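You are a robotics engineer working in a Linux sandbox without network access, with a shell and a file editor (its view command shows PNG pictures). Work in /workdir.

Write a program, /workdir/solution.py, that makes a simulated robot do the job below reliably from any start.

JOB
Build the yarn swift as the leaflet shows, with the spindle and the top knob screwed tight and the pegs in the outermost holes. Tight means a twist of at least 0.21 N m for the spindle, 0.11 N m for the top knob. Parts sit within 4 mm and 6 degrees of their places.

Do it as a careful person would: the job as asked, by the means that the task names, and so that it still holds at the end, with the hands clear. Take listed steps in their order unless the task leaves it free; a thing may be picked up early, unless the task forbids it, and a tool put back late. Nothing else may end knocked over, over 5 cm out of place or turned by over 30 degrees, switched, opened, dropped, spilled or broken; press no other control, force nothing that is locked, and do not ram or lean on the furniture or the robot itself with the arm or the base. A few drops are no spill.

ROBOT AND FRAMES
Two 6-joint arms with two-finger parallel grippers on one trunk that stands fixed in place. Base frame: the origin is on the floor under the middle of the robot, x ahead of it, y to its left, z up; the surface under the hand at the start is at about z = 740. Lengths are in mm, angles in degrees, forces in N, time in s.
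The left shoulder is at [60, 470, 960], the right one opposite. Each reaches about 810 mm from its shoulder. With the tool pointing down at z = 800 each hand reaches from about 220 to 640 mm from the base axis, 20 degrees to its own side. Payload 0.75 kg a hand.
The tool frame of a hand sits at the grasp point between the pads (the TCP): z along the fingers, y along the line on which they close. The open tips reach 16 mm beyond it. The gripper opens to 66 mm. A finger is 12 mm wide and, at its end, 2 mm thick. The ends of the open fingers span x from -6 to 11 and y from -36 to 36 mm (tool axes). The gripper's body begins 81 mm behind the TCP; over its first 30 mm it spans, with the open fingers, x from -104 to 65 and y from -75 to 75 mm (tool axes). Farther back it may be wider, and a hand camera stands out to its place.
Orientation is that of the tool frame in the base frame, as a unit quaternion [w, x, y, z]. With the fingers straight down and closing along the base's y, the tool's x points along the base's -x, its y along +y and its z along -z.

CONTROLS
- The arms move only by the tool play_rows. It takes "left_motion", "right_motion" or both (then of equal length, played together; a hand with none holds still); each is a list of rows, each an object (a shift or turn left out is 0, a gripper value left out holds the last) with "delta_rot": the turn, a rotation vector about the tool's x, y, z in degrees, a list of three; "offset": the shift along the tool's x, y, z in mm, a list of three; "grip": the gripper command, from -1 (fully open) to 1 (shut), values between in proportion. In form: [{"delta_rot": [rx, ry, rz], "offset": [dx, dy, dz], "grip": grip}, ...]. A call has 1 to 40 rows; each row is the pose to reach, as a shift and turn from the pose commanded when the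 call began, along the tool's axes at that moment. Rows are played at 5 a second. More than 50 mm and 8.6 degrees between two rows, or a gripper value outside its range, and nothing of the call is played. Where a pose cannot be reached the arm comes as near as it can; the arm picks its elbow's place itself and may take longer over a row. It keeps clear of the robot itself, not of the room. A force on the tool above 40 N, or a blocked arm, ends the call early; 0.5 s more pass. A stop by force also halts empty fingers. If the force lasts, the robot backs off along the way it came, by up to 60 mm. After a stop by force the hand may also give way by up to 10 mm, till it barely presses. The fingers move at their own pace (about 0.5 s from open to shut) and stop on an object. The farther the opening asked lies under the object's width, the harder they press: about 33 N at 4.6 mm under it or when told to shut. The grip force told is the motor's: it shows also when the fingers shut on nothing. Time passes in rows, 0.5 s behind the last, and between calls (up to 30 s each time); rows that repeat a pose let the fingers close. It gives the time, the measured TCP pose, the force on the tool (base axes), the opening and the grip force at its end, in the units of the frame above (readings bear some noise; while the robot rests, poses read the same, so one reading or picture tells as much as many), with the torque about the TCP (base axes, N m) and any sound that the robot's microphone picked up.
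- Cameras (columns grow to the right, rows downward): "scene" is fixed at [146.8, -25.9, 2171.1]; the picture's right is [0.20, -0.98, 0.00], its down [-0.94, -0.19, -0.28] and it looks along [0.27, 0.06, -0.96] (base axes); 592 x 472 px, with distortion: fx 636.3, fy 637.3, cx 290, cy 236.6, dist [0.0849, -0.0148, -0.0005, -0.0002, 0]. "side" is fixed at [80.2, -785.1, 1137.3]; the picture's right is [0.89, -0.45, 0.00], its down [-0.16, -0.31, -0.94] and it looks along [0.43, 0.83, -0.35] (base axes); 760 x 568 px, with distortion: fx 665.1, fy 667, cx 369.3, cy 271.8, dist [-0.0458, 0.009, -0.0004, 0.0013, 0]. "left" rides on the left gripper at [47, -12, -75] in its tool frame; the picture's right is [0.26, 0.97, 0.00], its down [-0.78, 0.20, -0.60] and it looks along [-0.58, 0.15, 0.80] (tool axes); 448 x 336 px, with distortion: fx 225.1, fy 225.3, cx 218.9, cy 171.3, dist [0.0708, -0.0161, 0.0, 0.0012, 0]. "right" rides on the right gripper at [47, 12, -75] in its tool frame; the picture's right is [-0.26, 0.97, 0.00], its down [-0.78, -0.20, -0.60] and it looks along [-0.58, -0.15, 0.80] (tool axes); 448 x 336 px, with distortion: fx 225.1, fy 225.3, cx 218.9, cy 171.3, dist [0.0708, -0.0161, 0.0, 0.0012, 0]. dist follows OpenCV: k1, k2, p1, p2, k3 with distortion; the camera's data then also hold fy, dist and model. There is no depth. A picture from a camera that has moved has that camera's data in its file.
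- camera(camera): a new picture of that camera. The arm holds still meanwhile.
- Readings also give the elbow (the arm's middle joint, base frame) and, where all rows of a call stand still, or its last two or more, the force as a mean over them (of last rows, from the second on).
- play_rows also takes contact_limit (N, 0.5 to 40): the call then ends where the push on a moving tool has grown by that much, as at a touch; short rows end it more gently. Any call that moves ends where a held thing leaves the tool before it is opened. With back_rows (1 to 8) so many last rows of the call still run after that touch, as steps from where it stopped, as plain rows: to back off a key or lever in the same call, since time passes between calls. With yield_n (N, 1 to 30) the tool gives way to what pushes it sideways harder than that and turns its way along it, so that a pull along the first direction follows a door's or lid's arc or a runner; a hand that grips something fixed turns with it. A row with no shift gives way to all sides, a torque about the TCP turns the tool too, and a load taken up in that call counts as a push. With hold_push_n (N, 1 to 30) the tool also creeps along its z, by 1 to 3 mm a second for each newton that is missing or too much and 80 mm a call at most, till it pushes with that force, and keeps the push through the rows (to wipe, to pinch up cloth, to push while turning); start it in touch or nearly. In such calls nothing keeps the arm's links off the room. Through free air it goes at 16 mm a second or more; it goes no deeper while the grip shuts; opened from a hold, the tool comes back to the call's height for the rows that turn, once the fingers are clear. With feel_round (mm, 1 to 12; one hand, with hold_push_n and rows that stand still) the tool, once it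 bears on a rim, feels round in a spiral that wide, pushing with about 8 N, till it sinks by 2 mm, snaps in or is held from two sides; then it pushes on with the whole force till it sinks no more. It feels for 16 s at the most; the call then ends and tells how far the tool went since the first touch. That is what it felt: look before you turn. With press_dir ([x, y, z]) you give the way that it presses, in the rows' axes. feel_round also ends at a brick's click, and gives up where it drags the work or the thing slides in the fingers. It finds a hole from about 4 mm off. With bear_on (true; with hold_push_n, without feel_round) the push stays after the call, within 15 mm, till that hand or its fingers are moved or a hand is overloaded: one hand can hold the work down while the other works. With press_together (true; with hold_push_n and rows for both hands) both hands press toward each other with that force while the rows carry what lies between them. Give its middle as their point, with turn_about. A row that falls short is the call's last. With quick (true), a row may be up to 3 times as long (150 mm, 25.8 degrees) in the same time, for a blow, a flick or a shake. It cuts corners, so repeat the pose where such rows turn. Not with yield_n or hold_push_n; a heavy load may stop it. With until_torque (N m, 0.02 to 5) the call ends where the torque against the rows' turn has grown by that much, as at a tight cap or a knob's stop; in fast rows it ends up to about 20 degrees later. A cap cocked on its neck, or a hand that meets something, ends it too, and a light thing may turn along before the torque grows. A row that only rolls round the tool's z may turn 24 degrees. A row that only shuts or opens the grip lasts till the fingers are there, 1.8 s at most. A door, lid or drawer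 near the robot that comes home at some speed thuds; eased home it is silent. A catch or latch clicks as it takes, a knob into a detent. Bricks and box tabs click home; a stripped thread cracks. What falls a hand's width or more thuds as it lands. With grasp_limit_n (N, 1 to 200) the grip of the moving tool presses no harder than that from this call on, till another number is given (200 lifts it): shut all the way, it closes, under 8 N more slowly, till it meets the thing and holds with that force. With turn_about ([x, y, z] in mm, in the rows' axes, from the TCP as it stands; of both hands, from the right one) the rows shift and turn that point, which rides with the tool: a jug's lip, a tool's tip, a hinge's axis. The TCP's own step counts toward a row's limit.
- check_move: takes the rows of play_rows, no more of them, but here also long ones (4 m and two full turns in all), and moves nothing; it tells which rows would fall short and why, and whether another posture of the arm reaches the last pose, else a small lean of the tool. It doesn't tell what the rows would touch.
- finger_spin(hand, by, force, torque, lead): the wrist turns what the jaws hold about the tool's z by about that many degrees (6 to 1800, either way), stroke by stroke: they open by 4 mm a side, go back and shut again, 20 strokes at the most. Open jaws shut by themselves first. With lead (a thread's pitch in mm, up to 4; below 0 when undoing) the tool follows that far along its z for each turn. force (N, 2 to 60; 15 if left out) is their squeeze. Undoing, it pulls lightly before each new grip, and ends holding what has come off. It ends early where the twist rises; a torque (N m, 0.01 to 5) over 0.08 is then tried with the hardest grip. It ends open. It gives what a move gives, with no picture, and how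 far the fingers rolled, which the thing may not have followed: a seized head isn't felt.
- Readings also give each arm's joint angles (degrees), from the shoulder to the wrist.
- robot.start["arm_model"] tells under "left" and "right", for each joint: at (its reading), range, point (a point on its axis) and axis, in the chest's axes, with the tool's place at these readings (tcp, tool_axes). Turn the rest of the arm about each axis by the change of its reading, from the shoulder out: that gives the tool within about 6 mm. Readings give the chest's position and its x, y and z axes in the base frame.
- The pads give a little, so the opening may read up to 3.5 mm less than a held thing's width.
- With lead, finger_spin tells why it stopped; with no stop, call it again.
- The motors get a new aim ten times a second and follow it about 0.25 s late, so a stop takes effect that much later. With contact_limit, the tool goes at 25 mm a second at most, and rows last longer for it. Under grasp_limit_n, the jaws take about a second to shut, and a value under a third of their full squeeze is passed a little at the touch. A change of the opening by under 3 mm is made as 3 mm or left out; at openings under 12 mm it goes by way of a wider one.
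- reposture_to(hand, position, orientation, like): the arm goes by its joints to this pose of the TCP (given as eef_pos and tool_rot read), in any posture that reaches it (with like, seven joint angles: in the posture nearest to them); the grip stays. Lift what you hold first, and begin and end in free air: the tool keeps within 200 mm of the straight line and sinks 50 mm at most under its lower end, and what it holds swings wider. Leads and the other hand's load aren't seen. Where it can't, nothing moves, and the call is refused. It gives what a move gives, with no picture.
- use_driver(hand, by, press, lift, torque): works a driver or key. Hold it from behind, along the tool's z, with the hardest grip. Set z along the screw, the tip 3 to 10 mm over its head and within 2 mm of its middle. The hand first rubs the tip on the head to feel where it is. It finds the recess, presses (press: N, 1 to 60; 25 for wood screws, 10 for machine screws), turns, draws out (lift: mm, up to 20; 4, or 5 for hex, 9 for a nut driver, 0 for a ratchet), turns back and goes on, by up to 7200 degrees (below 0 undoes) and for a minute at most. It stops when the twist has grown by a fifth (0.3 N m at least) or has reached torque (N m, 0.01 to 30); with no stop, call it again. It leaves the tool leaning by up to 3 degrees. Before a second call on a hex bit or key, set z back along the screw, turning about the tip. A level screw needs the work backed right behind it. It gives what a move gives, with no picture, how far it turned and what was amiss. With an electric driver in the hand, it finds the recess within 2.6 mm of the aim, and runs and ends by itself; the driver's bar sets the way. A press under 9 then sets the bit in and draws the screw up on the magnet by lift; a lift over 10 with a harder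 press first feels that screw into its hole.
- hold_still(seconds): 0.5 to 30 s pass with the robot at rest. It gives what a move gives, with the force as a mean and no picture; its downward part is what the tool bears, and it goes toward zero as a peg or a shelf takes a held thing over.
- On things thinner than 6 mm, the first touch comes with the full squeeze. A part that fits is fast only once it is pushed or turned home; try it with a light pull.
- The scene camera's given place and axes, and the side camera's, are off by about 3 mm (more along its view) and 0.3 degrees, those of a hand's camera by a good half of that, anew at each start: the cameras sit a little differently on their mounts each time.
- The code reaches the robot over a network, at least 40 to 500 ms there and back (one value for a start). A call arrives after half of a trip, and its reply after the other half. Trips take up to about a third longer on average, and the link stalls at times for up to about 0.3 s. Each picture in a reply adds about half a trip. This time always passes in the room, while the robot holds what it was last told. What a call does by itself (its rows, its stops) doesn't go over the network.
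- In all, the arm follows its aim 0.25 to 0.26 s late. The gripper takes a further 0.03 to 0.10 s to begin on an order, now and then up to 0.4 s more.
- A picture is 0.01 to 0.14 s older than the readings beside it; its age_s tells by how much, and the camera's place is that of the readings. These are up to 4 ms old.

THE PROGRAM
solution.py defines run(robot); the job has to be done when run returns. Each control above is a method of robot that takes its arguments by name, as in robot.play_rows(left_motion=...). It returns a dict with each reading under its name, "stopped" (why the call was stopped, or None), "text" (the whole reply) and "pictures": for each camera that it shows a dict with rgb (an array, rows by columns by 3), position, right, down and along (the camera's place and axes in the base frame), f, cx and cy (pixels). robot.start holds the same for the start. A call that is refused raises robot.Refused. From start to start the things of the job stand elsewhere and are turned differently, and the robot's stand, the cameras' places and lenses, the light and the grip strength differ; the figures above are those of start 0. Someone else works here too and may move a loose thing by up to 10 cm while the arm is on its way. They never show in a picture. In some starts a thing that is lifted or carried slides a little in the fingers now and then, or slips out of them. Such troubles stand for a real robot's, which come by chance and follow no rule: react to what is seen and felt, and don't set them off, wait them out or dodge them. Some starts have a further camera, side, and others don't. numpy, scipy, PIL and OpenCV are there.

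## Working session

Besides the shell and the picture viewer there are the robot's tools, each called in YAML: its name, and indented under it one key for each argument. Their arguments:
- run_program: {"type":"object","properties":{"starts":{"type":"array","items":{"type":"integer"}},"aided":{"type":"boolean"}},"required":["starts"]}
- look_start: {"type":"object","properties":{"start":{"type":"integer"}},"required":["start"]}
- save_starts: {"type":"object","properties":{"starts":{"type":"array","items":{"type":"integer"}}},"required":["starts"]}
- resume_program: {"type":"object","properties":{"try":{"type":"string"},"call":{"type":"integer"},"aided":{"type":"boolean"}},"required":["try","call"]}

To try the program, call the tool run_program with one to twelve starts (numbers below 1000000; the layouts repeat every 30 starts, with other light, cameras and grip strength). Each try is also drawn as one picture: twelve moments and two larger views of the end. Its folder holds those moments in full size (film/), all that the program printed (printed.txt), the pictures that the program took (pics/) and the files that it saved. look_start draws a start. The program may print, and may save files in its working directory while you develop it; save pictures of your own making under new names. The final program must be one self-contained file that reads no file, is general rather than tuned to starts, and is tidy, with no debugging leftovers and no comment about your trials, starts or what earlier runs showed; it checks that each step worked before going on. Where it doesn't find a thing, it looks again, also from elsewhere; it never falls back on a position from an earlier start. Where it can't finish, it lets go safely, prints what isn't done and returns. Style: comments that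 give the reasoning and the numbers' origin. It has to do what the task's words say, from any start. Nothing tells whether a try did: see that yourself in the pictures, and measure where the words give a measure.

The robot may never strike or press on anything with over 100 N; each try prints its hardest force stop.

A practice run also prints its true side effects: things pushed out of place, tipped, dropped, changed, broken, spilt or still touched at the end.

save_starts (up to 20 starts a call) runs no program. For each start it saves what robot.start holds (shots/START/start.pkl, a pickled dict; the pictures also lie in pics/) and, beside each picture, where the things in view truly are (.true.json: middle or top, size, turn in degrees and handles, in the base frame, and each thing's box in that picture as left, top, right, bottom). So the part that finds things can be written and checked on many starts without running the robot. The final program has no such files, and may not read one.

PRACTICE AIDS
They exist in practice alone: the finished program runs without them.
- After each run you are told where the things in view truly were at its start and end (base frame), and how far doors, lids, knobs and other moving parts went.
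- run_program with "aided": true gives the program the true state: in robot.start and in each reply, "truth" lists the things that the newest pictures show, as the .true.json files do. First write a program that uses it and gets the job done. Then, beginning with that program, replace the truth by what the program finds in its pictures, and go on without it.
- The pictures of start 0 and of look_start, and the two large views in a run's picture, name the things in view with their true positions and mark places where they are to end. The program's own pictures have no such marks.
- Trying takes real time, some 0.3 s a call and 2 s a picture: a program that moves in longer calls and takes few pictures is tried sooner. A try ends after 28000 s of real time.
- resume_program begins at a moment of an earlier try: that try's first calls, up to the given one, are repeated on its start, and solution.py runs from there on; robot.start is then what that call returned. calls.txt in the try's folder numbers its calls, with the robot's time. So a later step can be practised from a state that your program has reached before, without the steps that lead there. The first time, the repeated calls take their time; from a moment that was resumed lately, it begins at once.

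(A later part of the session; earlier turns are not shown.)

```bash
cd /workdir && cat src/g_grips.py; cat dev_log.py; ls *.py; tail -40 runs/060_start340/calls.txt | cut -c1-160; tail -40 runs/060_start343/calls.txt | cut -c1-160
```

```text
# ---------------------------------------------------------------- choosing grips

# Where each kind is gripped, the best way first: the point (x, z) on which the pads centre, the width there
# and the height of the underside there. Held off its middle, a bar pivots in the jaws under a push of 5 N;
# but the foot bar has to be, or the fingers would meet the base bar before the notches do.
BITES = {"base bar": [(0, 7, 44, 0), (-38, 13, 44, 0)], "foot bar": [(-38, 13, 44, 0), (-48, 13, 44, 0)],
         "dark arm": [(0, 5.5, 34, 0), (-30, 10, 34, 0), (-42, 10, 34, 0)],
         "light arm": [(0, 14, 34, 8.5), (-33, 10, 34, 0), (-43, 10, 34, 0)],
         "spindle": [(0, 30, 29.5, 0), (0, 56, 7.7, 0)], "spacer": [(0, 11, 26, 0)], "washer": [(0, 4.5, 32, 0)],
         "knob": [(0, 18, 29.5, 0)], "peg": [(0, 109, 19, 0), (0, 60, 12, 0)]}
PAD_X, TIP_Z, TIP_HALF = 3.3, 16.0, 5.0        # the pad's middle line, the tip and half its width, tool axes
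LEANS = (0, 12, -12, 24, -24, 34, -34, 45, -45, 52, -52)
MOST_LEAN = 57
GAZE = np.array([-0.59, 0, 0.8])       # the way that a hand camera looks, tool axes
BITE = np.array([PAD_X, 0, 8])         # about where a held part pivots
ROLL = 16                              # with more, the upper finger would miss a bar's edge
RELAY = 2.5                            # what a change of grip on the table costs; a 40 degree lean costs 1
FLOOR_CELL = 5.0

# The tool's pose in the part's frame, the part's width, the opening on the way in, and the grip's own cost.
# A rough grip serves only from one place on the table to another.
Grip = collections.namedtuple("Grip", "tool width opening cost rough")


def backed(T, distance):
    return T @ pose([0, 0, -distance])


def lean(T):
    return 180 - tilt(T)


@functools.lru_cache(None)
def grips(kind):
    """The grips on a part. A round part may stand or lie, so it has them at every pitch.

    Far out or beside the robot's deck the jaws can't close level: a bar then has grips that are rolled
    about its length, and a lying round part shallow ones, with which the lower tip clears the table.
    """
    height = max(solid.corners[:, 2].max() for solid in SHAPES[kind])
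    radius = np.inf if kind in BARS else max(solid.corners[:, 0].max() for solid in SHAPES[kind])
    pitches = LEANS if kind in BARS else sorted({wrap(a + turn) for a in LEANS for turn in (0, 90, 180, 270)})
    pitches = [*pitches, 19] if kind == "peg" else pitches
    part, result = Bodies([(solid, STILL) for solid in SHAPES[kind]]), []
    for (x, z, width, under), pitch in itertools.product(BITES[kind], pitches):
        sin, cos = abs(math.sin(math.radians(pitch))), abs(math.cos(math.radians(pitch)))
        by_shank = kind == "peg" and width < 19
        if by_shank and sin < 0.9:             # that is only for a lying peg whose head is hard to get at
            continue
        # The tips pass the bite by up to 9 mm, but stay 2 mm off any face that the part may rest on.
        faces = [(z - under if abs(pitch) < 90 else height - z, cos, sin), (radius, sin, cos)]
        depth = min([9] + [(far - 2 - TIP_HALF * across) / along for far, along, across in faces if along > 0.5])
        # At these pitches the hand camera does not show a held peg's tip.
        blind = kind == "peg" and (pitch > 19 or -36 < pitch < -15)
        # Held by its rod, the spindle pivots at a touch, and the fingers hide most of it.
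        price = blind + 3 * (width < 10)
        ways = [(0, depth, 13, price + 0.8 * ((x, z) != BITES[kind][0][:2]))]
        if x and abs(pitch) < 40:
            drop = (width / 2 + 7) * math.sin(math.radians(ROLL)) - 1
            ways += [(roll, min(depth, (z - 2 - TIP_HALF * sin) / cos) - drop / cos, 10, 1.2) for roll in (ROLL, -ROLL)]
        elif kind in ("spindle", "peg") and sin > 0.7:
            ways += [(0, 3, 10, price + 0.8)]
        # On the thin washer, a leaning tip's lowest corner has to come up to the washer's middle.
        ahead = TIP_HALF * math.sin(math.radians(pitch)) * (kind == "washer")
        for roll, depth, spare, cost in ways:
            # The knob is turned as it is held, so it goes on the wrist's axis rather than the pad's middle.
            T = (pose([x + ahead, 0, z], rot([roll, 0, 0])) @ tool_pose([0, 0, 0], 0, pitch)
                 @ pose([0 if kind == "knob" and pitch == 0 else -PAD_X, 0, depth - TIP_Z]))
            hand = [(s, T @ pose([0, side * width / 2, 0])) for side in FINGERS for s in FINGERS[side]]
            if (depth + abs(ahead) > -0.5 and Bodies([(solid, T) for solid in HAND_BODY]).gap(part, 5) >= 5
                    and (width > 10 or Bodies(hand).gap(Bodies([(SHAPES[kind][1], STILL)]), 2) >= 2)):
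                rough = bool(roll or by_shank or (x and kind in ("dark arm", "light arm")))
                result.append(Grip(T, width, width + spare, cost, rough))
    return result + (web_grips(SHAPES[kind][2]) if kind in BARS else [])


def web_grips(web):
    """The grips on a bar that lies on its side: 14 mm deep, on the web that its notch leaves."""
    (_, _, low), (_, side, high) = web.corners.min(0), web.corners.max(0)
    bite = pose([0, side - 7, (low + high) / 2], rot([-90, 0, 0]))
    thick = high - low
    return [Grip(bite @ tool_pose([0, 0, 0], yaw, pitch) @ pose([-PAD_X, 0, 7 - TIP_Z]), thick, thick + 16, 0, True)
            for yaw in (0, 180) for pitch in LEANS[:5]]


def alike(thing, at):
    """Poses in which a part looks as it does at `at`; in the first two, the jaws of its grips close level."""
    if thing.kind in BARS:
        turns = (0, 180)
    elif abs(at[2, 2]) > 0.7:
        turns = sorted(range(0, 360, 15), key=lambda turn: turn % 180)
    else:
        turns = [heading(at[2]) + roll + half for roll in (0, 12, -12, 24, -24, 36, -36) for half in (0, 180)]
    return [at @ spin(turn) for turn in turns]


def matched(thing, at, model):
    """The pose, of those in which a part looks as it does at `at`, that is turned most like `model`."""
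    M = at[:3, :3].T @ model[:3, :3]
    turn = heading([M[0, 0] + M[1, 1], M[1, 0] - M[0, 1]])
    return at @ spin(180 * round(turn / 180) if thing.kind in BARS else turn)


class Stance:
    """A part at one pose, and what it costs each hand to hold it there in each grip.

    The hand has to be able to `rise` from it; a `fine` stance, on the swift, asks for a better grip.
    """

    def __init__(self, cell, thing, at, rise=40, fine=False, most_lean=MOST_LEAN, besides=()):
        self.cell, self.thing, self.at, self.rise = cell, thing, at, rise
        self.copies, self.rated = alike(thing, at), {}
        self.care, self.back = (3, 45) if fine else (1, 60)
        self.obstacles = Bodies(cell.standing([thing]) + list(besides))
        # The least lean gives a lower bound of the cost, which spares most of the work.
        tools = {i: min((T @ grip.tool for T in self.copies[:2]), key=lean) for i, grip in enumerate(grips(thing.kind))
                 if not (fine and grip.rough)}
        self.bounds = {(arm, i): self.slant(T) + grips(thing.kind)[i].cost / 2
                       for i, T in tools.items() for arm in cell.arms if lean(T) < most_lean}

    def slant(self, T):
        """The cost of a tool's lean; it is more where the hand camera then looks flat along the table."""
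        gaze = math.degrees(math.acos(-T[2, :3] @ GAZE))
        return self.care * ((lean(T) / 40) ** 2 + (max(0, gaze - 62) / 25) ** 2)

    def grip(self, key):
        return grips(self.thing.kind)[key[1]]

    def hold(self, key):
        """The cost of a hand and grip (infinite if it won't do), and the part's pose as it is then turned."""
        if key not in self.rated:
            arm, grip = key[0], self.grip(key)
            solved = [(arm.solve(T @ grip.tool), T) for T in self.copies if lean(T @ grip.tool) < MOST_LEAN]
            solved = [((abs(q[3]) + abs(q[5])) / 400 + self.slant(T @ grip.tool) + grip.cost / 2, T)
                      for q, T in solved if q is not None]
            best = (np.inf, None)
            for cost, T in sorted(solved, key=first):
                if cost < best[0]:
                    best = min(best, (cost + self.strain(arm, T @ grip.tool, grip.opening), T), key=first)
            # What has gone wrong once is less readily tried the same way again.
            self.rated[key] = (best[0] + 0.2 * self.cell.tried[self.thing, arm, id(grip)], best[1])
        return self.rated[key]

    def strain(self, arm, T, opening):
        """More near the joints' limits and near other things, at T and on the ways in and out."""
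        aims = T, raised(T, self.rise), backed(T, self.back)
        joints = [arm.solve(aim) for aim in aims]
        if any(q is None for q in joints):
            return np.inf
        joints = joints - arm.state[:6]
        spare, room = np.minimum(joints - JOINT_LOW, JOINT_HIGH - joints).min(), 12
        if spare < -0.8 or Bodies(arm.hand_items(T, opening)).low[:, 2].min() < TABLE_Z + 0.5:
            return np.inf
        if spare < 10 and any(arm.reach(aim, -2) is None for aim in aims):      # here the arm's small errors count
            return np.inf
        for q, aim in zip(joints, aims):
            room = self.cell.room(arm, q, opening, [], self.obstacles, room, False, aim)
            if room < 1:
                return np.inf
        # A nearly stretched arm follows small moves badly.
        stretch = self.care * max(0, 1 - (joints[0, 2] - JOINT_LOW[2]) / 30) ** 2
        return stretch + 1.5 * max(0, 1 - spare / 15) ** 2 + 3 * (spare < 0) + 2 * (1 - room / 12) ** 2

    def link(self, other, limit=np.inf):
        """The cheapest hand and grip that take the part from here to another stance: its cost and key."""
        best = (limit, None)
        for bound, key in sorted(((b + other.bounds[k], k) for k, b in self.bounds.items() if k in other.bounds), key=first):
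            if bound < best[0] and self.hold(key)[0] + other.bounds[key] < best[0]:
                best = min(best, (self.hold(key)[0] + other.hold(key)[0], key), key=first)
        return best if best[1] else (np.inf, None)

    def ease(self):
        """The cost of the best hold here."""
        return self.link(self)[0] / 2

    def effort(self, other, limit=np.inf):
        """The cost of getting the part to another stance, directly or by setting it down once on the way."""
        direct = self.link(other, limit)[0]
        # A peg would have to be laid down, and could roll away.
        if min(direct, limit) < RELAY or (self.thing.kind == "peg" and self.thing.parent):
            return direct
        return min(direct, RELAY + self.ease() + other.ease())


class Floor:
    """A map of the table that tells how far each place is from the nearest of some solids or from its edge."""

    def __init__(self, table, items, edge=0):
        self.low = table.low - 300
        free = np.zeros(np.int32((table.high + 300 - self.low) / FLOOR_CELL), np.uint8)
        (x0, y0), (x1, y1) = (self.cells(corner) for corner in (table.low - edge, table.high + edge))
        free[x0:x1, y0:y1] = 1
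        for solid, T in items:
            cv2.fillConvexPoly(free, cv2.convexHull(self.cells(apply(T, solid.corners))[:, ::-1].copy()), 0)
        self.distance = cv2.distanceTransform(free, cv2.DIST_L2, 5) * FLOOR_CELL

    def cells(self, points):
        return np.round((points[..., :2] - self.low) / FLOOR_CELL).astype(np.int32)

    def room(self, places, outline):
        """For each place, the least distance of an outline's points when it is moved there."""
        i, j = np.moveaxis(self.cells(places[:, None, :2] + outline[:, :2]), -1, 0)
        return self.distance[i.clip(0, self.distance.shape[0] - 1), j.clip(0, self.distance.shape[1] - 1)].min(1)


def footprint(items):
    """Points 12 mm apart round the shadow of some solids."""
    hull = cv2.convexHull(np.vstack([apply(T, s.corners)[:, :2] for s, T in items]).astype(np.float32))[:, 0]
    sides = zip(hull, np.roll(hull, 1, 0))
    return np.vstack([np.linspace(a, b, int(norm(b - a) / 12) + 1, endpoint=False) for a, b in sides])


import pickle as _pickle, os as _os, time as _time, traceback as _tb
np.set_printoptions(precision=2, suppress=True, linewidth=220)
_DEV = {"n": 0, "clock": 0, "dir": ".", "calls": 0}


def LOG(*a):
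    with open(_DEV["dir"] + "/log.txt", "a") as f:
        print("[%d %.0f]" % (_DEV["calls"], _DEV["clock"]), *[round(x, 2) if isinstance(x, float) else x for x in a], file=f)


def SHOW(view, things, screens, scale=1.4):
    im = ((view.rgb[..., ::-1] / 255.) ** .75 * 255).astype(np.uint8)
    im = cv2.resize(im, None, fx=scale, fy=scale, interpolation=cv2.INTER_CUBIC)
    if things:
        o = Outline(view, things, screens)
        if len(o.owner):
            e, w = o.measure(view, 3)
            for p, r, w in zip(o.pixels, e, w):
                cv2.circle(im, tuple(np.round(((p + .5) * scale - .5) * 16).astype(int)), 12,
                           (0, 255, 0) if abs(r) < 1.3 and w > .3 else (0, 0, 255) if w > .3 else (255, 0, 255), -1, cv2.LINE_AA, 4)
    cv2.imwrite(_DEV["dir"] + "/fit%03d_%d.jpg" % (_DEV["calls"], _DEV["n"]), im)
    _DEV["n"] += 1


class Recorder:
    def __init__(self, robot):
        self._r, self.start, self.Refused = robot, robot.start, robot.Refused
        self._f = open("calls.pkl", "wb")
        _pickle.dump(robot.start, self._f)

    def __getattr__(self, name):
        def f(**kw):
            r = getattr(self._r, name)(**kw)
            _DEV["calls"] += 1
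            _DEV["n"] = 0
            _DEV["clock"] = r.get("clock", _DEV["clock"])
            _pickle.dump((name, kw, r), self._f)
            self._f.flush()
            if r.get("stopped"):
                LOG("STOPPED", name, r["stopped"])
            return r
        return f


def SAVE(c, name):
    r, c.robot = c.robot, None
    _pickle.dump(_flat(c), open(_DEV["dir"] + "/state_%s.pkl" % name, "wb"))
    c.robot = r
    LOG("SAVED", name, "after call", _DEV["calls"])


def _flat(c):
    import io

    class P(_pickle.Pickler):
        def persistent_id(self, o):
            if isinstance(o, type) and globals().get(o.__name__) is o:
                return o.__name__

        def reducer_override(self, o):
            if isinstance(o, Grip):
                return Grip, tuple(o)
            if not isinstance(o, type) and globals().get(type(o).__name__) is type(o) and type(o).__name__ != "Rotation":
                return object.__new__, (type(o),), o.__dict__
            return NotImplemented
    f = io.BytesIO()
    P(f).dump((_DEV["calls"], c.__dict__))
    return f.getvalue()


def LOAD(robot, path, cls):
    import io

    class U(_pickle.Unpickler):
        def persistent_load(self, name):
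            return globals()[name]
    c = object.__new__(cls)
    _DEV["calls"], d = U(io.BytesIO(_pickle.load(open(path, "rb")))).load()
    c.__dict__.update(d)
    c.robot = robot
    return c


_run = run


def run(robot):
    t = _time.process_time()
    try:
        _run(robot if type(robot).__name__ == "Replay" else Recorder(robot))
    except Exception:
        LOG(_tb.format_exc())
        print(_tb.format_exc()[-600:])
    LOG("cpu", _time.process_time() - t)
ba.py
build.py
dev_log.py
dev_resume.py
devtools.py
e1.py
e2.py
e3.py
e4.py
e5.py
e6.py
e7.py
e8.py
ed.py
final.py
final_v1.py
final_v2.py
final_v3.py
final_v4.py
final_v5.py
fingfit.py
fitter.py
geo.py
kfit.py
kin.py
lib.py
lib0.py
mc.py
mcsum.py
mont.py
old_g_hands.py
pnp.py
replay.py
shapes.py
snap.py
solution.py
t1.py
t10.py
t11.py
t12.py
t13.py
t14.py
t15.py
t16.py
t17.py
t18.py
t19.py
t2.py
t20.py
t21.py
t22.py
t23.py
t24.py
t25.py
t26.py
t27.py
t28.py
t29.py
t3.py
t30.py
t31.py
t32.py
t33.py
t34.py
t35.py
t36.py
t37.py
t38.py
t39.py
t4.py
t40.py
t41.py
t42.py
t43.py
t44.py
t45.py
t46.py
t47.py
t48.py
t49.py
t5.py
t50.py
t51.py
t52.py
t53.py
t54.py
t55.py
t56.py
t57.py
t58.py
t59.py
t6.py
t60.py
t61.py
t62.py
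t63.py
t64.py
t7.py
t8.py
t9.py
tr.py
tw.py
x1.py
x10.py
x2.py
x3.py
x4.py
x5.py
x6.py
x7.py
x8.py
x9.py
xlib.py
230 487.1 s play_rows
231 488.2 s play_rows
232 489.2 s play_rows
233 501.8 s play_rows
234 502.6 s play_rows
235 503.7 s play_rows
236 512.4 s play_rows
237 513.4 s play_rows
238 513.5 s camera
239 514.8 s play_rows
240 515.6 s play_rows
241 518.5 s play_rows
242 520.1 s play_rows
243 521.8 s play_rows
244 523.4 s play_rows
245 524.2 s play_rows
246 525.2 s play_rows
247 525.4 s camera
248 528.4 s play_rows
249 533.2 s play_rows
250 533.4 s camera
251 548.2 s play_rows
252 548.3 s camera
253 549.3 s play_rows
254 550.1 s play_rows
255 552.1 s play_rows
256 552.3 s camera
257 567.1 s play_rows
258 567.2 s camera
259 568.1 s play_rows
260 569.0 s play_rows
261 571.0 s play_rows
262 571.1 s camera
263 584.6 s camera
264 598.3 s camera
265 611.4 s camera
266 623.2 s camera
267 634.9 s camera
268 646.8 s camera
269 658.6 s camera
268 574.6 s play_rows
269 575.6 s play_rows
270 577.3 s play_rows
271 582.7 s play_rows
272 582.8 s camera
273 584.2 s camera
274 588.5 s play_rows
275 588.6 s camera
276 592.4 s play_rows
277 592.5 s camera
278 599.5 s play_rows
279 599.6 s camera
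280 600.7 s play_rows
281 601.8 s play_rows
282 603.4 s play_rows
283 606.6 s play_rows
284 606.8 s camera
285 608.0 s camera
286 612.5 s play_rows
287 612.6 s camera
288 616.4 s play_rows
289 616.5 s camera
290 623.9 s play_rows
291 624.0 s camera
292 625.1 s play_rows
293 626.1 s play_rows
294 628.0 s play_rows
295 631.2 s play_rows
296 631.3 s camera
297 632.7 s camera
298 637.2 s play_rows
299 637.4 s camera
300 641.1 s play_rows
301 641.2 s camera
302 650.9 s play_rows
303 651.0 s camera
304 652.1 s play_rows
305 653.2 s play_rows
306 654.8 s play_rows
307 660.3 s play_rows
```

```bash
cd /workdir && ls runs/060_start340/pics | grep png | tail -22 | tr '\n' ' '; echo; ls runs/060_start343/pics | grep png | tail -40 | tr '\n' ' '; echo; cat mont.py | head -30; cat build.py; cat replay.py | head -60; python3 build.py dev_log.py
```

```text
205_scene.png 207_left.png 209_left.png 221_left.png 234_left.png 244_left.png 253_left.png 265_left.png 275_left.png 284_left.png 288_scene.png 290_right.png 294_scene.png 296_right.png 300_scene.png 301_scene.png 302_scene.png 303_scene.png 304_scene.png 305_scene.png 306_scene.png 307_scene.png 
246_scene.png 247_side.png 249_left.png 251_scene.png 253_left.png 258_scene.png 259_side.png 261_left.png 263_scene.png 265_left.png 270_scene.png 271_side.png 273_left.png 275_scene.png 277_left.png 282_scene.png 283_side.png 285_left.png 287_scene.png 289_left.png 294_scene.png 295_side.png 297_left.png 299_scene.png 301_left.png 306_scene.png 307_side.png 309_left.png 311_scene.png 313_left.png 318_scene.png 319_side.png 321_left.png 323_scene.png 325_left.png 330_scene.png 331_side.png 333_left.png 335_scene.png 337_left.png 
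import sys,cv2,numpy as np
def mont(files,cols,out,scale=1.0,labels=None):
    ims=[]
    for i,f in enumerate(files):
        im=cv2.imread(f) if isinstance(f,str) else f
        if im is None: im=np.zeros((100,100,3),np.uint8)
        if scale!=1: im=cv2.resize(im,None,fx=scale,fy=scale,interpolation=cv2.INTER_CUBIC if scale>1 else cv2.INTER_AREA)
        im=im.copy()
        l=labels[i] if labels else (f[-28:] if isinstance(f,str) else '')
        cv2.putText(im,str(l),(3,14),0,0.45,(0,255,255),1)
        ims.append(im)
    h=max(i.shape[0] for i in ims);w=max(i.shape[1] for i in ims)
    rows=(len(ims)+cols-1)//cols
    M=np.zeros((rows*h,cols*w,3),np.uint8)
    for k,im in enumerate(ims):
        M[k//cols*h:k//cols*h+im.shape[0],k%cols*w:k%cols*w+im.shape[1]]=im
    cv2.imwrite(out,M)
if __name__=='__main__':
    mont(sys.argv[4:],int(sys.argv[2]),sys.argv[1],float(sys.argv[3]))
import glob,sys
def text(dev=()):
    return ''.join(open(f).read() for f in sorted(glob.glob('/workdir/src/[a-z]_*.py'))).rstrip()+'\n'+''.join('\n\n'+open('/workdir/'+d).read() for d in dev)
if __name__=='__main__':
    open('/workdir/solution.py','w').write(text(sys.argv[1:])); open('/workdir/lib.py','w').write(text(sys.argv[1:]))
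"""Offline: feed a run's recorded replies to the current lib. usage: replay.py rundir [statefile [first call of the record]]"""
import sys,pickle,os,shutil,lib,re
def records(d):
    f=open(d+'/calls.pkl','rb'); out=[]
    while True:
        try: out.append(pickle.load(f))
        except EOFError: return out
class Replay:
    Refused=RuntimeError
    def __init__(s,d):
        r=records(d); s.start,s.calls,s.i=r[0],r[1:],0
        s.first=int(re.findall(r'^\[(\d+) ',open(d+'/log.txt').read(),re.M)[-1])-len(s.calls)
    def __getattr__(s,name):
        def f(**kw):
            if s.i>=len(s.calls): raise SystemExit('end of record')
            n,k,r=s.calls[s.i]; s.i+=1; lib._DEV['calls']+=1; lib._DEV['n']=0; lib._DEV['clock']=r.get('clock',lib._DEV['clock'])
            if n!=name or k.get('camera')!=kw.get('camera'): raise SystemExit('diverged at %d: %s vs %s'%(lib._DEV['calls'],n,name))
            return r
        return f
def fresh():
    shutil.rmtree('/workdir/off',ignore_errors=True); os.makedirs('/workdir/off'); lib._DEV['dir']='/workdir/off'
def load(d,state):
    """The job as it was saved, with a robot that replays from there."""
    R=Replay(d); job=lib.LOAD(R,d+'/'+state,lib.Job); R.i=lib._DEV['calls']-R.first
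    return job
def step(job):
    for thing,screwing in job.to_do()[:1]:
        if screwing: job.screw(thing,*lib.THREADS[thing.kind])
        elif thing is job.base: job.lay_base()
        else: job.put_on(thing)
class Hit(BaseException): pass
def state_before(d,call):
    import glob
    c=[(int(f.rsplit('_',1)[1][:-4]),os.path.basename(f)) for f in glob.glob(d+'/state_*.pkl')]
    return max(x for x in c if x[0]<call)[1]
def at(d,call):
    """Replay to the explain at a call; returns job, view, groups, guesses."""
    d='/workdir/runs/'+d; job=load(d,state_before(d,call)); old=lib.Table.explain
    def hook(self,view,groups,guesses=(),*a,**k):
        if lib._DEV['calls']==call: raise Hit(job,view,groups,guesses)
        return old(self,view,groups,guesses,*a,**k)
    lib.Table.explain=hook
    try:
        try: step(job)
        except lib.Trouble as t: job.recover()
        job.work()
    except Hit as h: return h.args
    finally: lib.Table.explain=old
def zoom(view,things,screens,px,half=30,scale=8):
    import numpy as np,cv2
    x0,y0=(np.round(px)-half).astype(int)
    im=((view.rgb[...,::-1]/255.)**.75*255).astype(np.uint8)
    im=cv2.warpAffine(im,np.array([[scale,0,-x0*scale],[0,scale,-y0*scale]],float),(2*half*scale,)*2,flags=cv2.INTER_CUBIC)
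    o=lib.Outline(view,things,screens); e,w=o.measure(view,3)
    for p,n,r,w in zip(o.pixels,o.normals,e,w):
        q=(p-[x0,y0])*scale
        cv2.circle(im,tuple(np.round(q).astype(int)),2,(0,255,0) if w>.3 else (255,0,255),-1)
        if w>.3: cv2.line(im,tuple(np.round(q).astype(int)),tuple(np.round(q+n*r*scale).astype(int)),(0,0,255),1)
    return im
def snap(f):
```

run_program:
  starts: [340,343]

```text
start 340: the program ran to its end; ended at 539 s after 155 calls; force stops 0; side effects: none; picture: runs/061_start340/film.png
truly, at the start (base frame, mm): swift base bar middle [432.0, 13.0, 752.0], turned -13.0 degrees; swift foot bar middle [306.0, 372.0, 752.0], turned -88.0 degrees; spacer middle [415.0, 301.0, 750.0], turned -51.0 degrees; thick washer middle [347.0, -357.0, 744.0], turned -85.0 degrees; swift arm middle [228.0, -163.0, 749.0], turned 96.0 degrees; swift arm middle [219.0, 261.0, 749.0], turned -96.0 degrees; thick washer middle [410.0, 185.0, 744.0], turned 105.0 degrees; yarn peg middle [360.0, -139.0, 807.0], turned -104.0 degrees; yarn peg middle [348.0, -186.0, 807.0], turned -104.0 degrees; yarn peg middle [337.0, -233.0, 807.0], turned -104.0 degrees; yarn peg middle [325.0, -279.0, 807.0], turned -104.0 degrees; spindle middle [513.0, 261.0, 755.0], turned -79.0 degrees; top knob middle [342.0, 149.0, 752.0], turned -99.0 degrees; peg block middle [342.0, -209.0, 755.0], turned -104.0 degrees; steel rod middle [486.0, -428.0, 836.0], turned -90.0 degrees; cork brake ring middle [278.0, -420.0, 744.0], turned -90.0 degrees
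truly, at the end (base frame, mm): swift base bar middle [410.0, 128.0, 752.0], turned 0.0 degrees; swift foot bar middle [410.0, 128.0, 752.0], turned 90.0 degrees; spacer middle [415.0, 301.0, 750.0], turned -51.0 degrees; thick washer middle [347.0, -357.0, 744.0], turned -85.0 degrees; swift arm middle [228.0, -163.0, 749.0], turned 96.0 degrees; swift arm middle [226.0, 260.0, 749.0], turned -95.0 degrees; thick washer middle [309.0, 229.0, 744.0], turned 106.0 degrees; yarn peg middle [360.0, -139.0, 807.0], turned -104.0 degrees; yarn peg middle [348.0, -186.0, 807.0], turned -104.0 degrees; yarn peg middle [337.0, -233.0, 807.0], turned -104.0 degrees; yarn peg middle [325.0, -279.0, 807.0], turned -104.0 degrees; spindle middle [513.0, 261.0, 755.0], turned -79.0 degrees; top knob middle [309.0, 378.0, 752.0], turned -61.0 degrees; yarn guide post middle [408.0, -590.0, 808.0], turned -90.0 degrees; cork brake ring middle [278.0, -580.0, 744.0], turned -90.0 degrees; steel rod middle [486.0, -528.0, 836.0], turned -90.0 degrees
Stopped because no hand can take the spindle to its place. Not done: fit the spindle, fit the spacer, fit the washer, fit the dark arm, fit the light arm, fit the washer, fit the knob, fit the peg, fit the peg, fit the peg, fit the peg.

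start 343: the program ran to its end; ended at 1345 s after 729 calls; force stops 0; side effects: none; picture: runs/061_start343/film.png
truly, at the start (base frame, mm): swift base bar middle [498.0, 59.0, 752.0], turned -25.0 degrees; swift foot bar middle [346.0, 313.0, 752.0], turned -86.0 degrees; spacer middle [441.0, 315.0, 750.0], turned 158.0 degrees; thick washer middle [394.0, -110.0, 744.0], turned 86.0 degrees; swift arm middle [280.0, -220.0, 749.0], turned -90.0 degrees; swift arm middle [255.0, 199.0, 749.0], turned -88.0 degrees; thick washer middle [501.0, -103.0, 744.0], turned -140.0 degrees; yarn peg middle [345.0, -227.0, 807.0], turned -81.0 degrees; yarn peg middle [353.0, -275.0, 807.0], turned -81.0 degrees; yarn peg middle [361.0, -322.0, 807.0], turned -81.0 degrees; yarn peg middle [368.0, -369.0, 807.0], turned -81.0 degrees; spindle middle [445.0, 228.0, 755.0], turned 146.0 degrees; top knob middle [674.0, 275.0, 752.0], turned -27.0 degrees; spindle block middle [468.0, 390.0, 754.0], turned -90.0 degrees; peg block middle [357.0, -298.0, 755.0], turned -81.0 degrees
truly, at the end (base frame, mm): swift base bar middle [441.0, 88.0, 752.0], turned 42.0 degrees; swift foot bar middle [441.0, 88.0, 752.0], turned -48.0 degrees; thick washer middle [441.0, 88.0, 836.0], turned -132.0 degrees; swift arm middle [441.0, 88.0, 823.0], turned 109.0 degrees; swift arm middle [441.0, 88.0, 823.0], turned -161.0 degrees; thick washer middle [441.0, 88.0, 810.0], turned 36.0 degrees; yarn peg middle [271.0, 28.0, 876.0], turned -56.0 degrees; yarn peg middle [499.0, -83.0, 876.0], turned 57.0 degrees; yarn peg middle [383.0, 260.0, 876.0], turned 124.0 degrees; yarn peg middle [612.0, 148.0, 876.0], turned 143.0 degrees; top knob middle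 [441.0, 88.0, 853.0], turned -58.0 degrees; cork brake ring middle [328.0, -680.0, 744.0], turned -90.0 degrees; cork brake ring middle [358.0, -600.0, 744.0], turned -90.0 degrees; yarn guide post middle [458.0, -690.0, 808.0], turned -90.0 degrees; cork brake ring middle [328.0, -520.0, 744.0], turned -90.0 degrees; steel rod middle [536.0, -628.0, 836.0], turned -90.0 degrees
The swift is built.
```

```bash
cd /workdir && cut -c1-260 runs/061_start340/log.txt | grep -v "explain\|calibrate" | awk 'NR<=28 || NR>45' | head -130; cd runs; python3 ../mont.py ../m343.png 4 0.72 060_start343/pics/{246_scene,247_side,249_left,251_scene,253_left,258_scene,261_left,265_left}.png; python3 ../mont.py ../m340.png 4 0.72 060_start340/pics/{205_scene,207_left,288_scene,290_right,294_scene,296_right,300_scene,307_scene}.png
```

```text
[3 9] find peg block True [(0.72, 0.88, array([ 344., -205.]))]
[3 9] find spindle block True [(0.93, 0.94, array([420., 491.]))]
[3 9] find light arm True [(0.82, 0.85, array([220., 263.]))]
[3 9] find dark arm True [(0.85, 0.87, array([ 229., -160.]))]
[3 9] find foot bar True [(0.88, 0.81, array([307., 374.]))]
[3 9] find base bar True [(0.92, 0.85, array([432.,  16.]))]
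[3 9] find spindle True [(0.52, 0.84, array([505., 316.])), (0.44, 0.51, array([ 476., -383.]))]
[3 9] find washer True [(0.76, 0.64, array([ 347., -354.])), (0.72, 0.8, array([409., 188.]))]
[3 9] find washer True [(0.76, 0.64, array([ 347., -354.]))]
[3 9] find spacer True [(0.61, 0.59, array([ 409., -583.])), (0.58, 0.68, array([341., 152.])), (0.49, 0.53, array([208.,  51.])), (0.46, 0.18, array([192., 506.])), (0.44, 0.37, array([417., 303.])), (0.44, 0.46, array([332., 370.])), (0.43, 0.15, array([190.
[3 9] find knob True [(0.6, 0.93, array([ 411., -579.]))]
[22 66] review []
[22 66] nudged [] blank []
[24 71] confirm spacer [ 412.82 -581.58  750.01] right 0
[27 78] find spacer True [(0.4, 0.38, array([ 414., -587.])), (0.41, 0.54, array([ 418., -592.]))]
[27 78] confirm knob [342.95 150.85 752.  ] left 0
[30 84] sight knob [-0.14 -0.1  -0.  ]
[30 84] shift foot bar left 0.0 (44, 57, 0.0, False) [460. 380. 740.]
[32 91] sight foot bar [ 0.03  0.09 -0.  ]
[34 93] sight foot bar [-0.02  0.08 -0.  ]
[37 97] shut foot bar 43.4 44
[38 97] clasp [0.03 0.01 0.06] [ 0.19  0.09 -0.07]
[40 99] in hand [-0.04 -0.02  0.02] [ 0.04 -0.   -0.  ]
[43 109] in hand [-0.12  0.08  0.02] [ 0.01  0.09 -0.01]
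[45 112] down [-0.8  -0.32  0.53]
[48 116] sight foot bar [-0.99 -0.63  0.  ]
[48 116] drag light arm left 0.0 -45
[51 121] sight light arm [ 0.17  0.29 -0.  ]
[87 174] clasp [0.44 0.03 0.12] [-0.08  0.01 -0.08]
[89 176] in hand [-0.22  0.12  0.14] [-0.04  0.05 -0.06]
[91 183] in hand [-0.18  0.08  0.17] [-0.19  0.04 -0.05]
[96 188] down [-0.58  0.18 -0.75]
[99 192] sight knob [-0.94 -0.2  -0.  ]
[99 192] fetch base bar 0.55 ('left', 12.004533453902297, (44, 57, 0.0, False))
[101 195] sight base bar [ 0.1   0.34 -0.  ]
[103 197] sight base bar [ 0.35 -0.22  0.  ]
[107 202] shut base bar 43.8 44
[108 202] clasp [ 0.22  0.05 -0.31] [ 0.35 -0.06  0.16]
[110 204] in hand [ 0.22 -0.   -0.08] [ 0.11 -0.4  -0.03]
[112 206] in hand [ 0.14 -0.07 -0.48] [ 0.15 -0.22 -0.02]
[117 212] down [0.6  0.62 0.67]
[120 216] sight base bar [ 0.23  0.52 -0.  ]
[122 221] review [('knob', 4, 12)]
[122 221] nudged [] blank []
[122 221] find knob True [(0.53, 0.45, array([191., 508.])), (0.44, 0.5, array([191., 449.])), (0.41, 0.49, array([192., 490.])), (0.38, 0.66, array([426., 306.])), (0.34, 0.39, array([190., 427.])), (0.31, 0.55, array([321., 377.])), (0.29, 0.45, array([189.,
[122 221] SAVED footbar_122 after call 122
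[122 221] fetch foot bar 1.22 ('left', 12.002525894907961, (44, 57, 0.0, False))
[124 236] sight foot bar [-0.17 -0.28  0.  ]
[126 237] sight foot bar [-0.06 -0.06  0.  ]
[128 241] shut foot bar 43.4 44
[129 241] clasp [-0.66  0.14 -0.21] [-0.12 -0.03  0.03]
[131 243] in hand [ 0.07 -0.01 -0.07] [-0.02  0.05  0.01]
[133 250] in hand [ 0.06 -0.03  0.03] [-0.05  0.05  0.01]
[134 251] lower 24 [ 0.43  0.56 24.48]
[135 251] in hand [ 0.02 -0.01 -0.01] [ 0.01 -0.   -0.  ]
[136 253] lower 19 [ 0.92  0.28 19.97]
[137 254] lower 16 [ 1.06  0.22 16.9 ]
[138 255] lower 14 [-0.07 -0.25 13.69]
[139 257] lower 5 [ 0.77 -0.92  5.72]
[140 258] lower -3 [ 0.36 -1.02  0.11]
[144 262] seated foot bar [-0.06  0.01  0.52] [ 0.03  0.09 -0.1 ]
[146 267] review [('knob', 4, 12)]
[146 267] nudged [] blank []
[146 267] find knob True [(0.4, 0.43, array([417., 302.])), (0.36, 0.55, array([433., 178.])), (0.31, 0.71, array([432., 236.])), (0.31, 0.53, array([320., 375.])), (0.28, 0.33, array([515., 256.])), (0.25, 0.47, array([432., 200.])), (0.25, 0.94, array([519.,
[146 267] SAVED spindle_146 after call 146
[146 267] TROUBLE spindle no hand can take the spindle to its place 
[147 267] review []
[147 267] nudged [] blank []
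[147 267] SAVED spindle_147 after call 147
[147 267] TROUBLE spindle no hand can take the spindle to its place 
[148 267] review []
[148 267] nudged [] blank []
[148 267] SAVED spindle_148 after call 148
[148 267] TROUBLE spindle no hand can take the spindle to its place 
[149 267] review []
[149 267] nudged [] blank []
[149 267] SAVED spindle_149 after call 149
[149 267] TROUBLE spindle no hand can take the spindle to its place 
[150 267] review []
[150 267] nudged [] blank []
[150 267] SAVED spindle_150 after call 150
[150 267] TROUBLE spindle no hand can take the spindle to its place 
[151 267] review []
[151 267] nudged [] blank []
[151 267] SAVED spindle_151 after call 151
[151 267] TROUBLE spindle no hand can take the spindle to its place 
[152 267] review []
[152 267] nudged [] blank []
[152 267] SAVED spindle_152 after call 152
[152 267] TROUBLE spindle no hand can take the spindle to its place 
[153 267] review []
[153 267] nudged [] blank []
[153 267] SAVED spindle_153 after call 153
[153 267] TROUBLE spindle no hand can take the spindle to its place 
[154 267] review []
[154 267] nudged [] blank []
[154 267] SAVED spindle_154 after call 154
[154 267] TROUBLE spindle no hand can take the spindle to its place 
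[155 267] review []
[155 267] nudged [] blank []
[155 267] SAVED spindle_155 after call 155
[155 267] TROUBLE spindle no hand can take the spindle to its place 
[155 267] cpu 493.34
```

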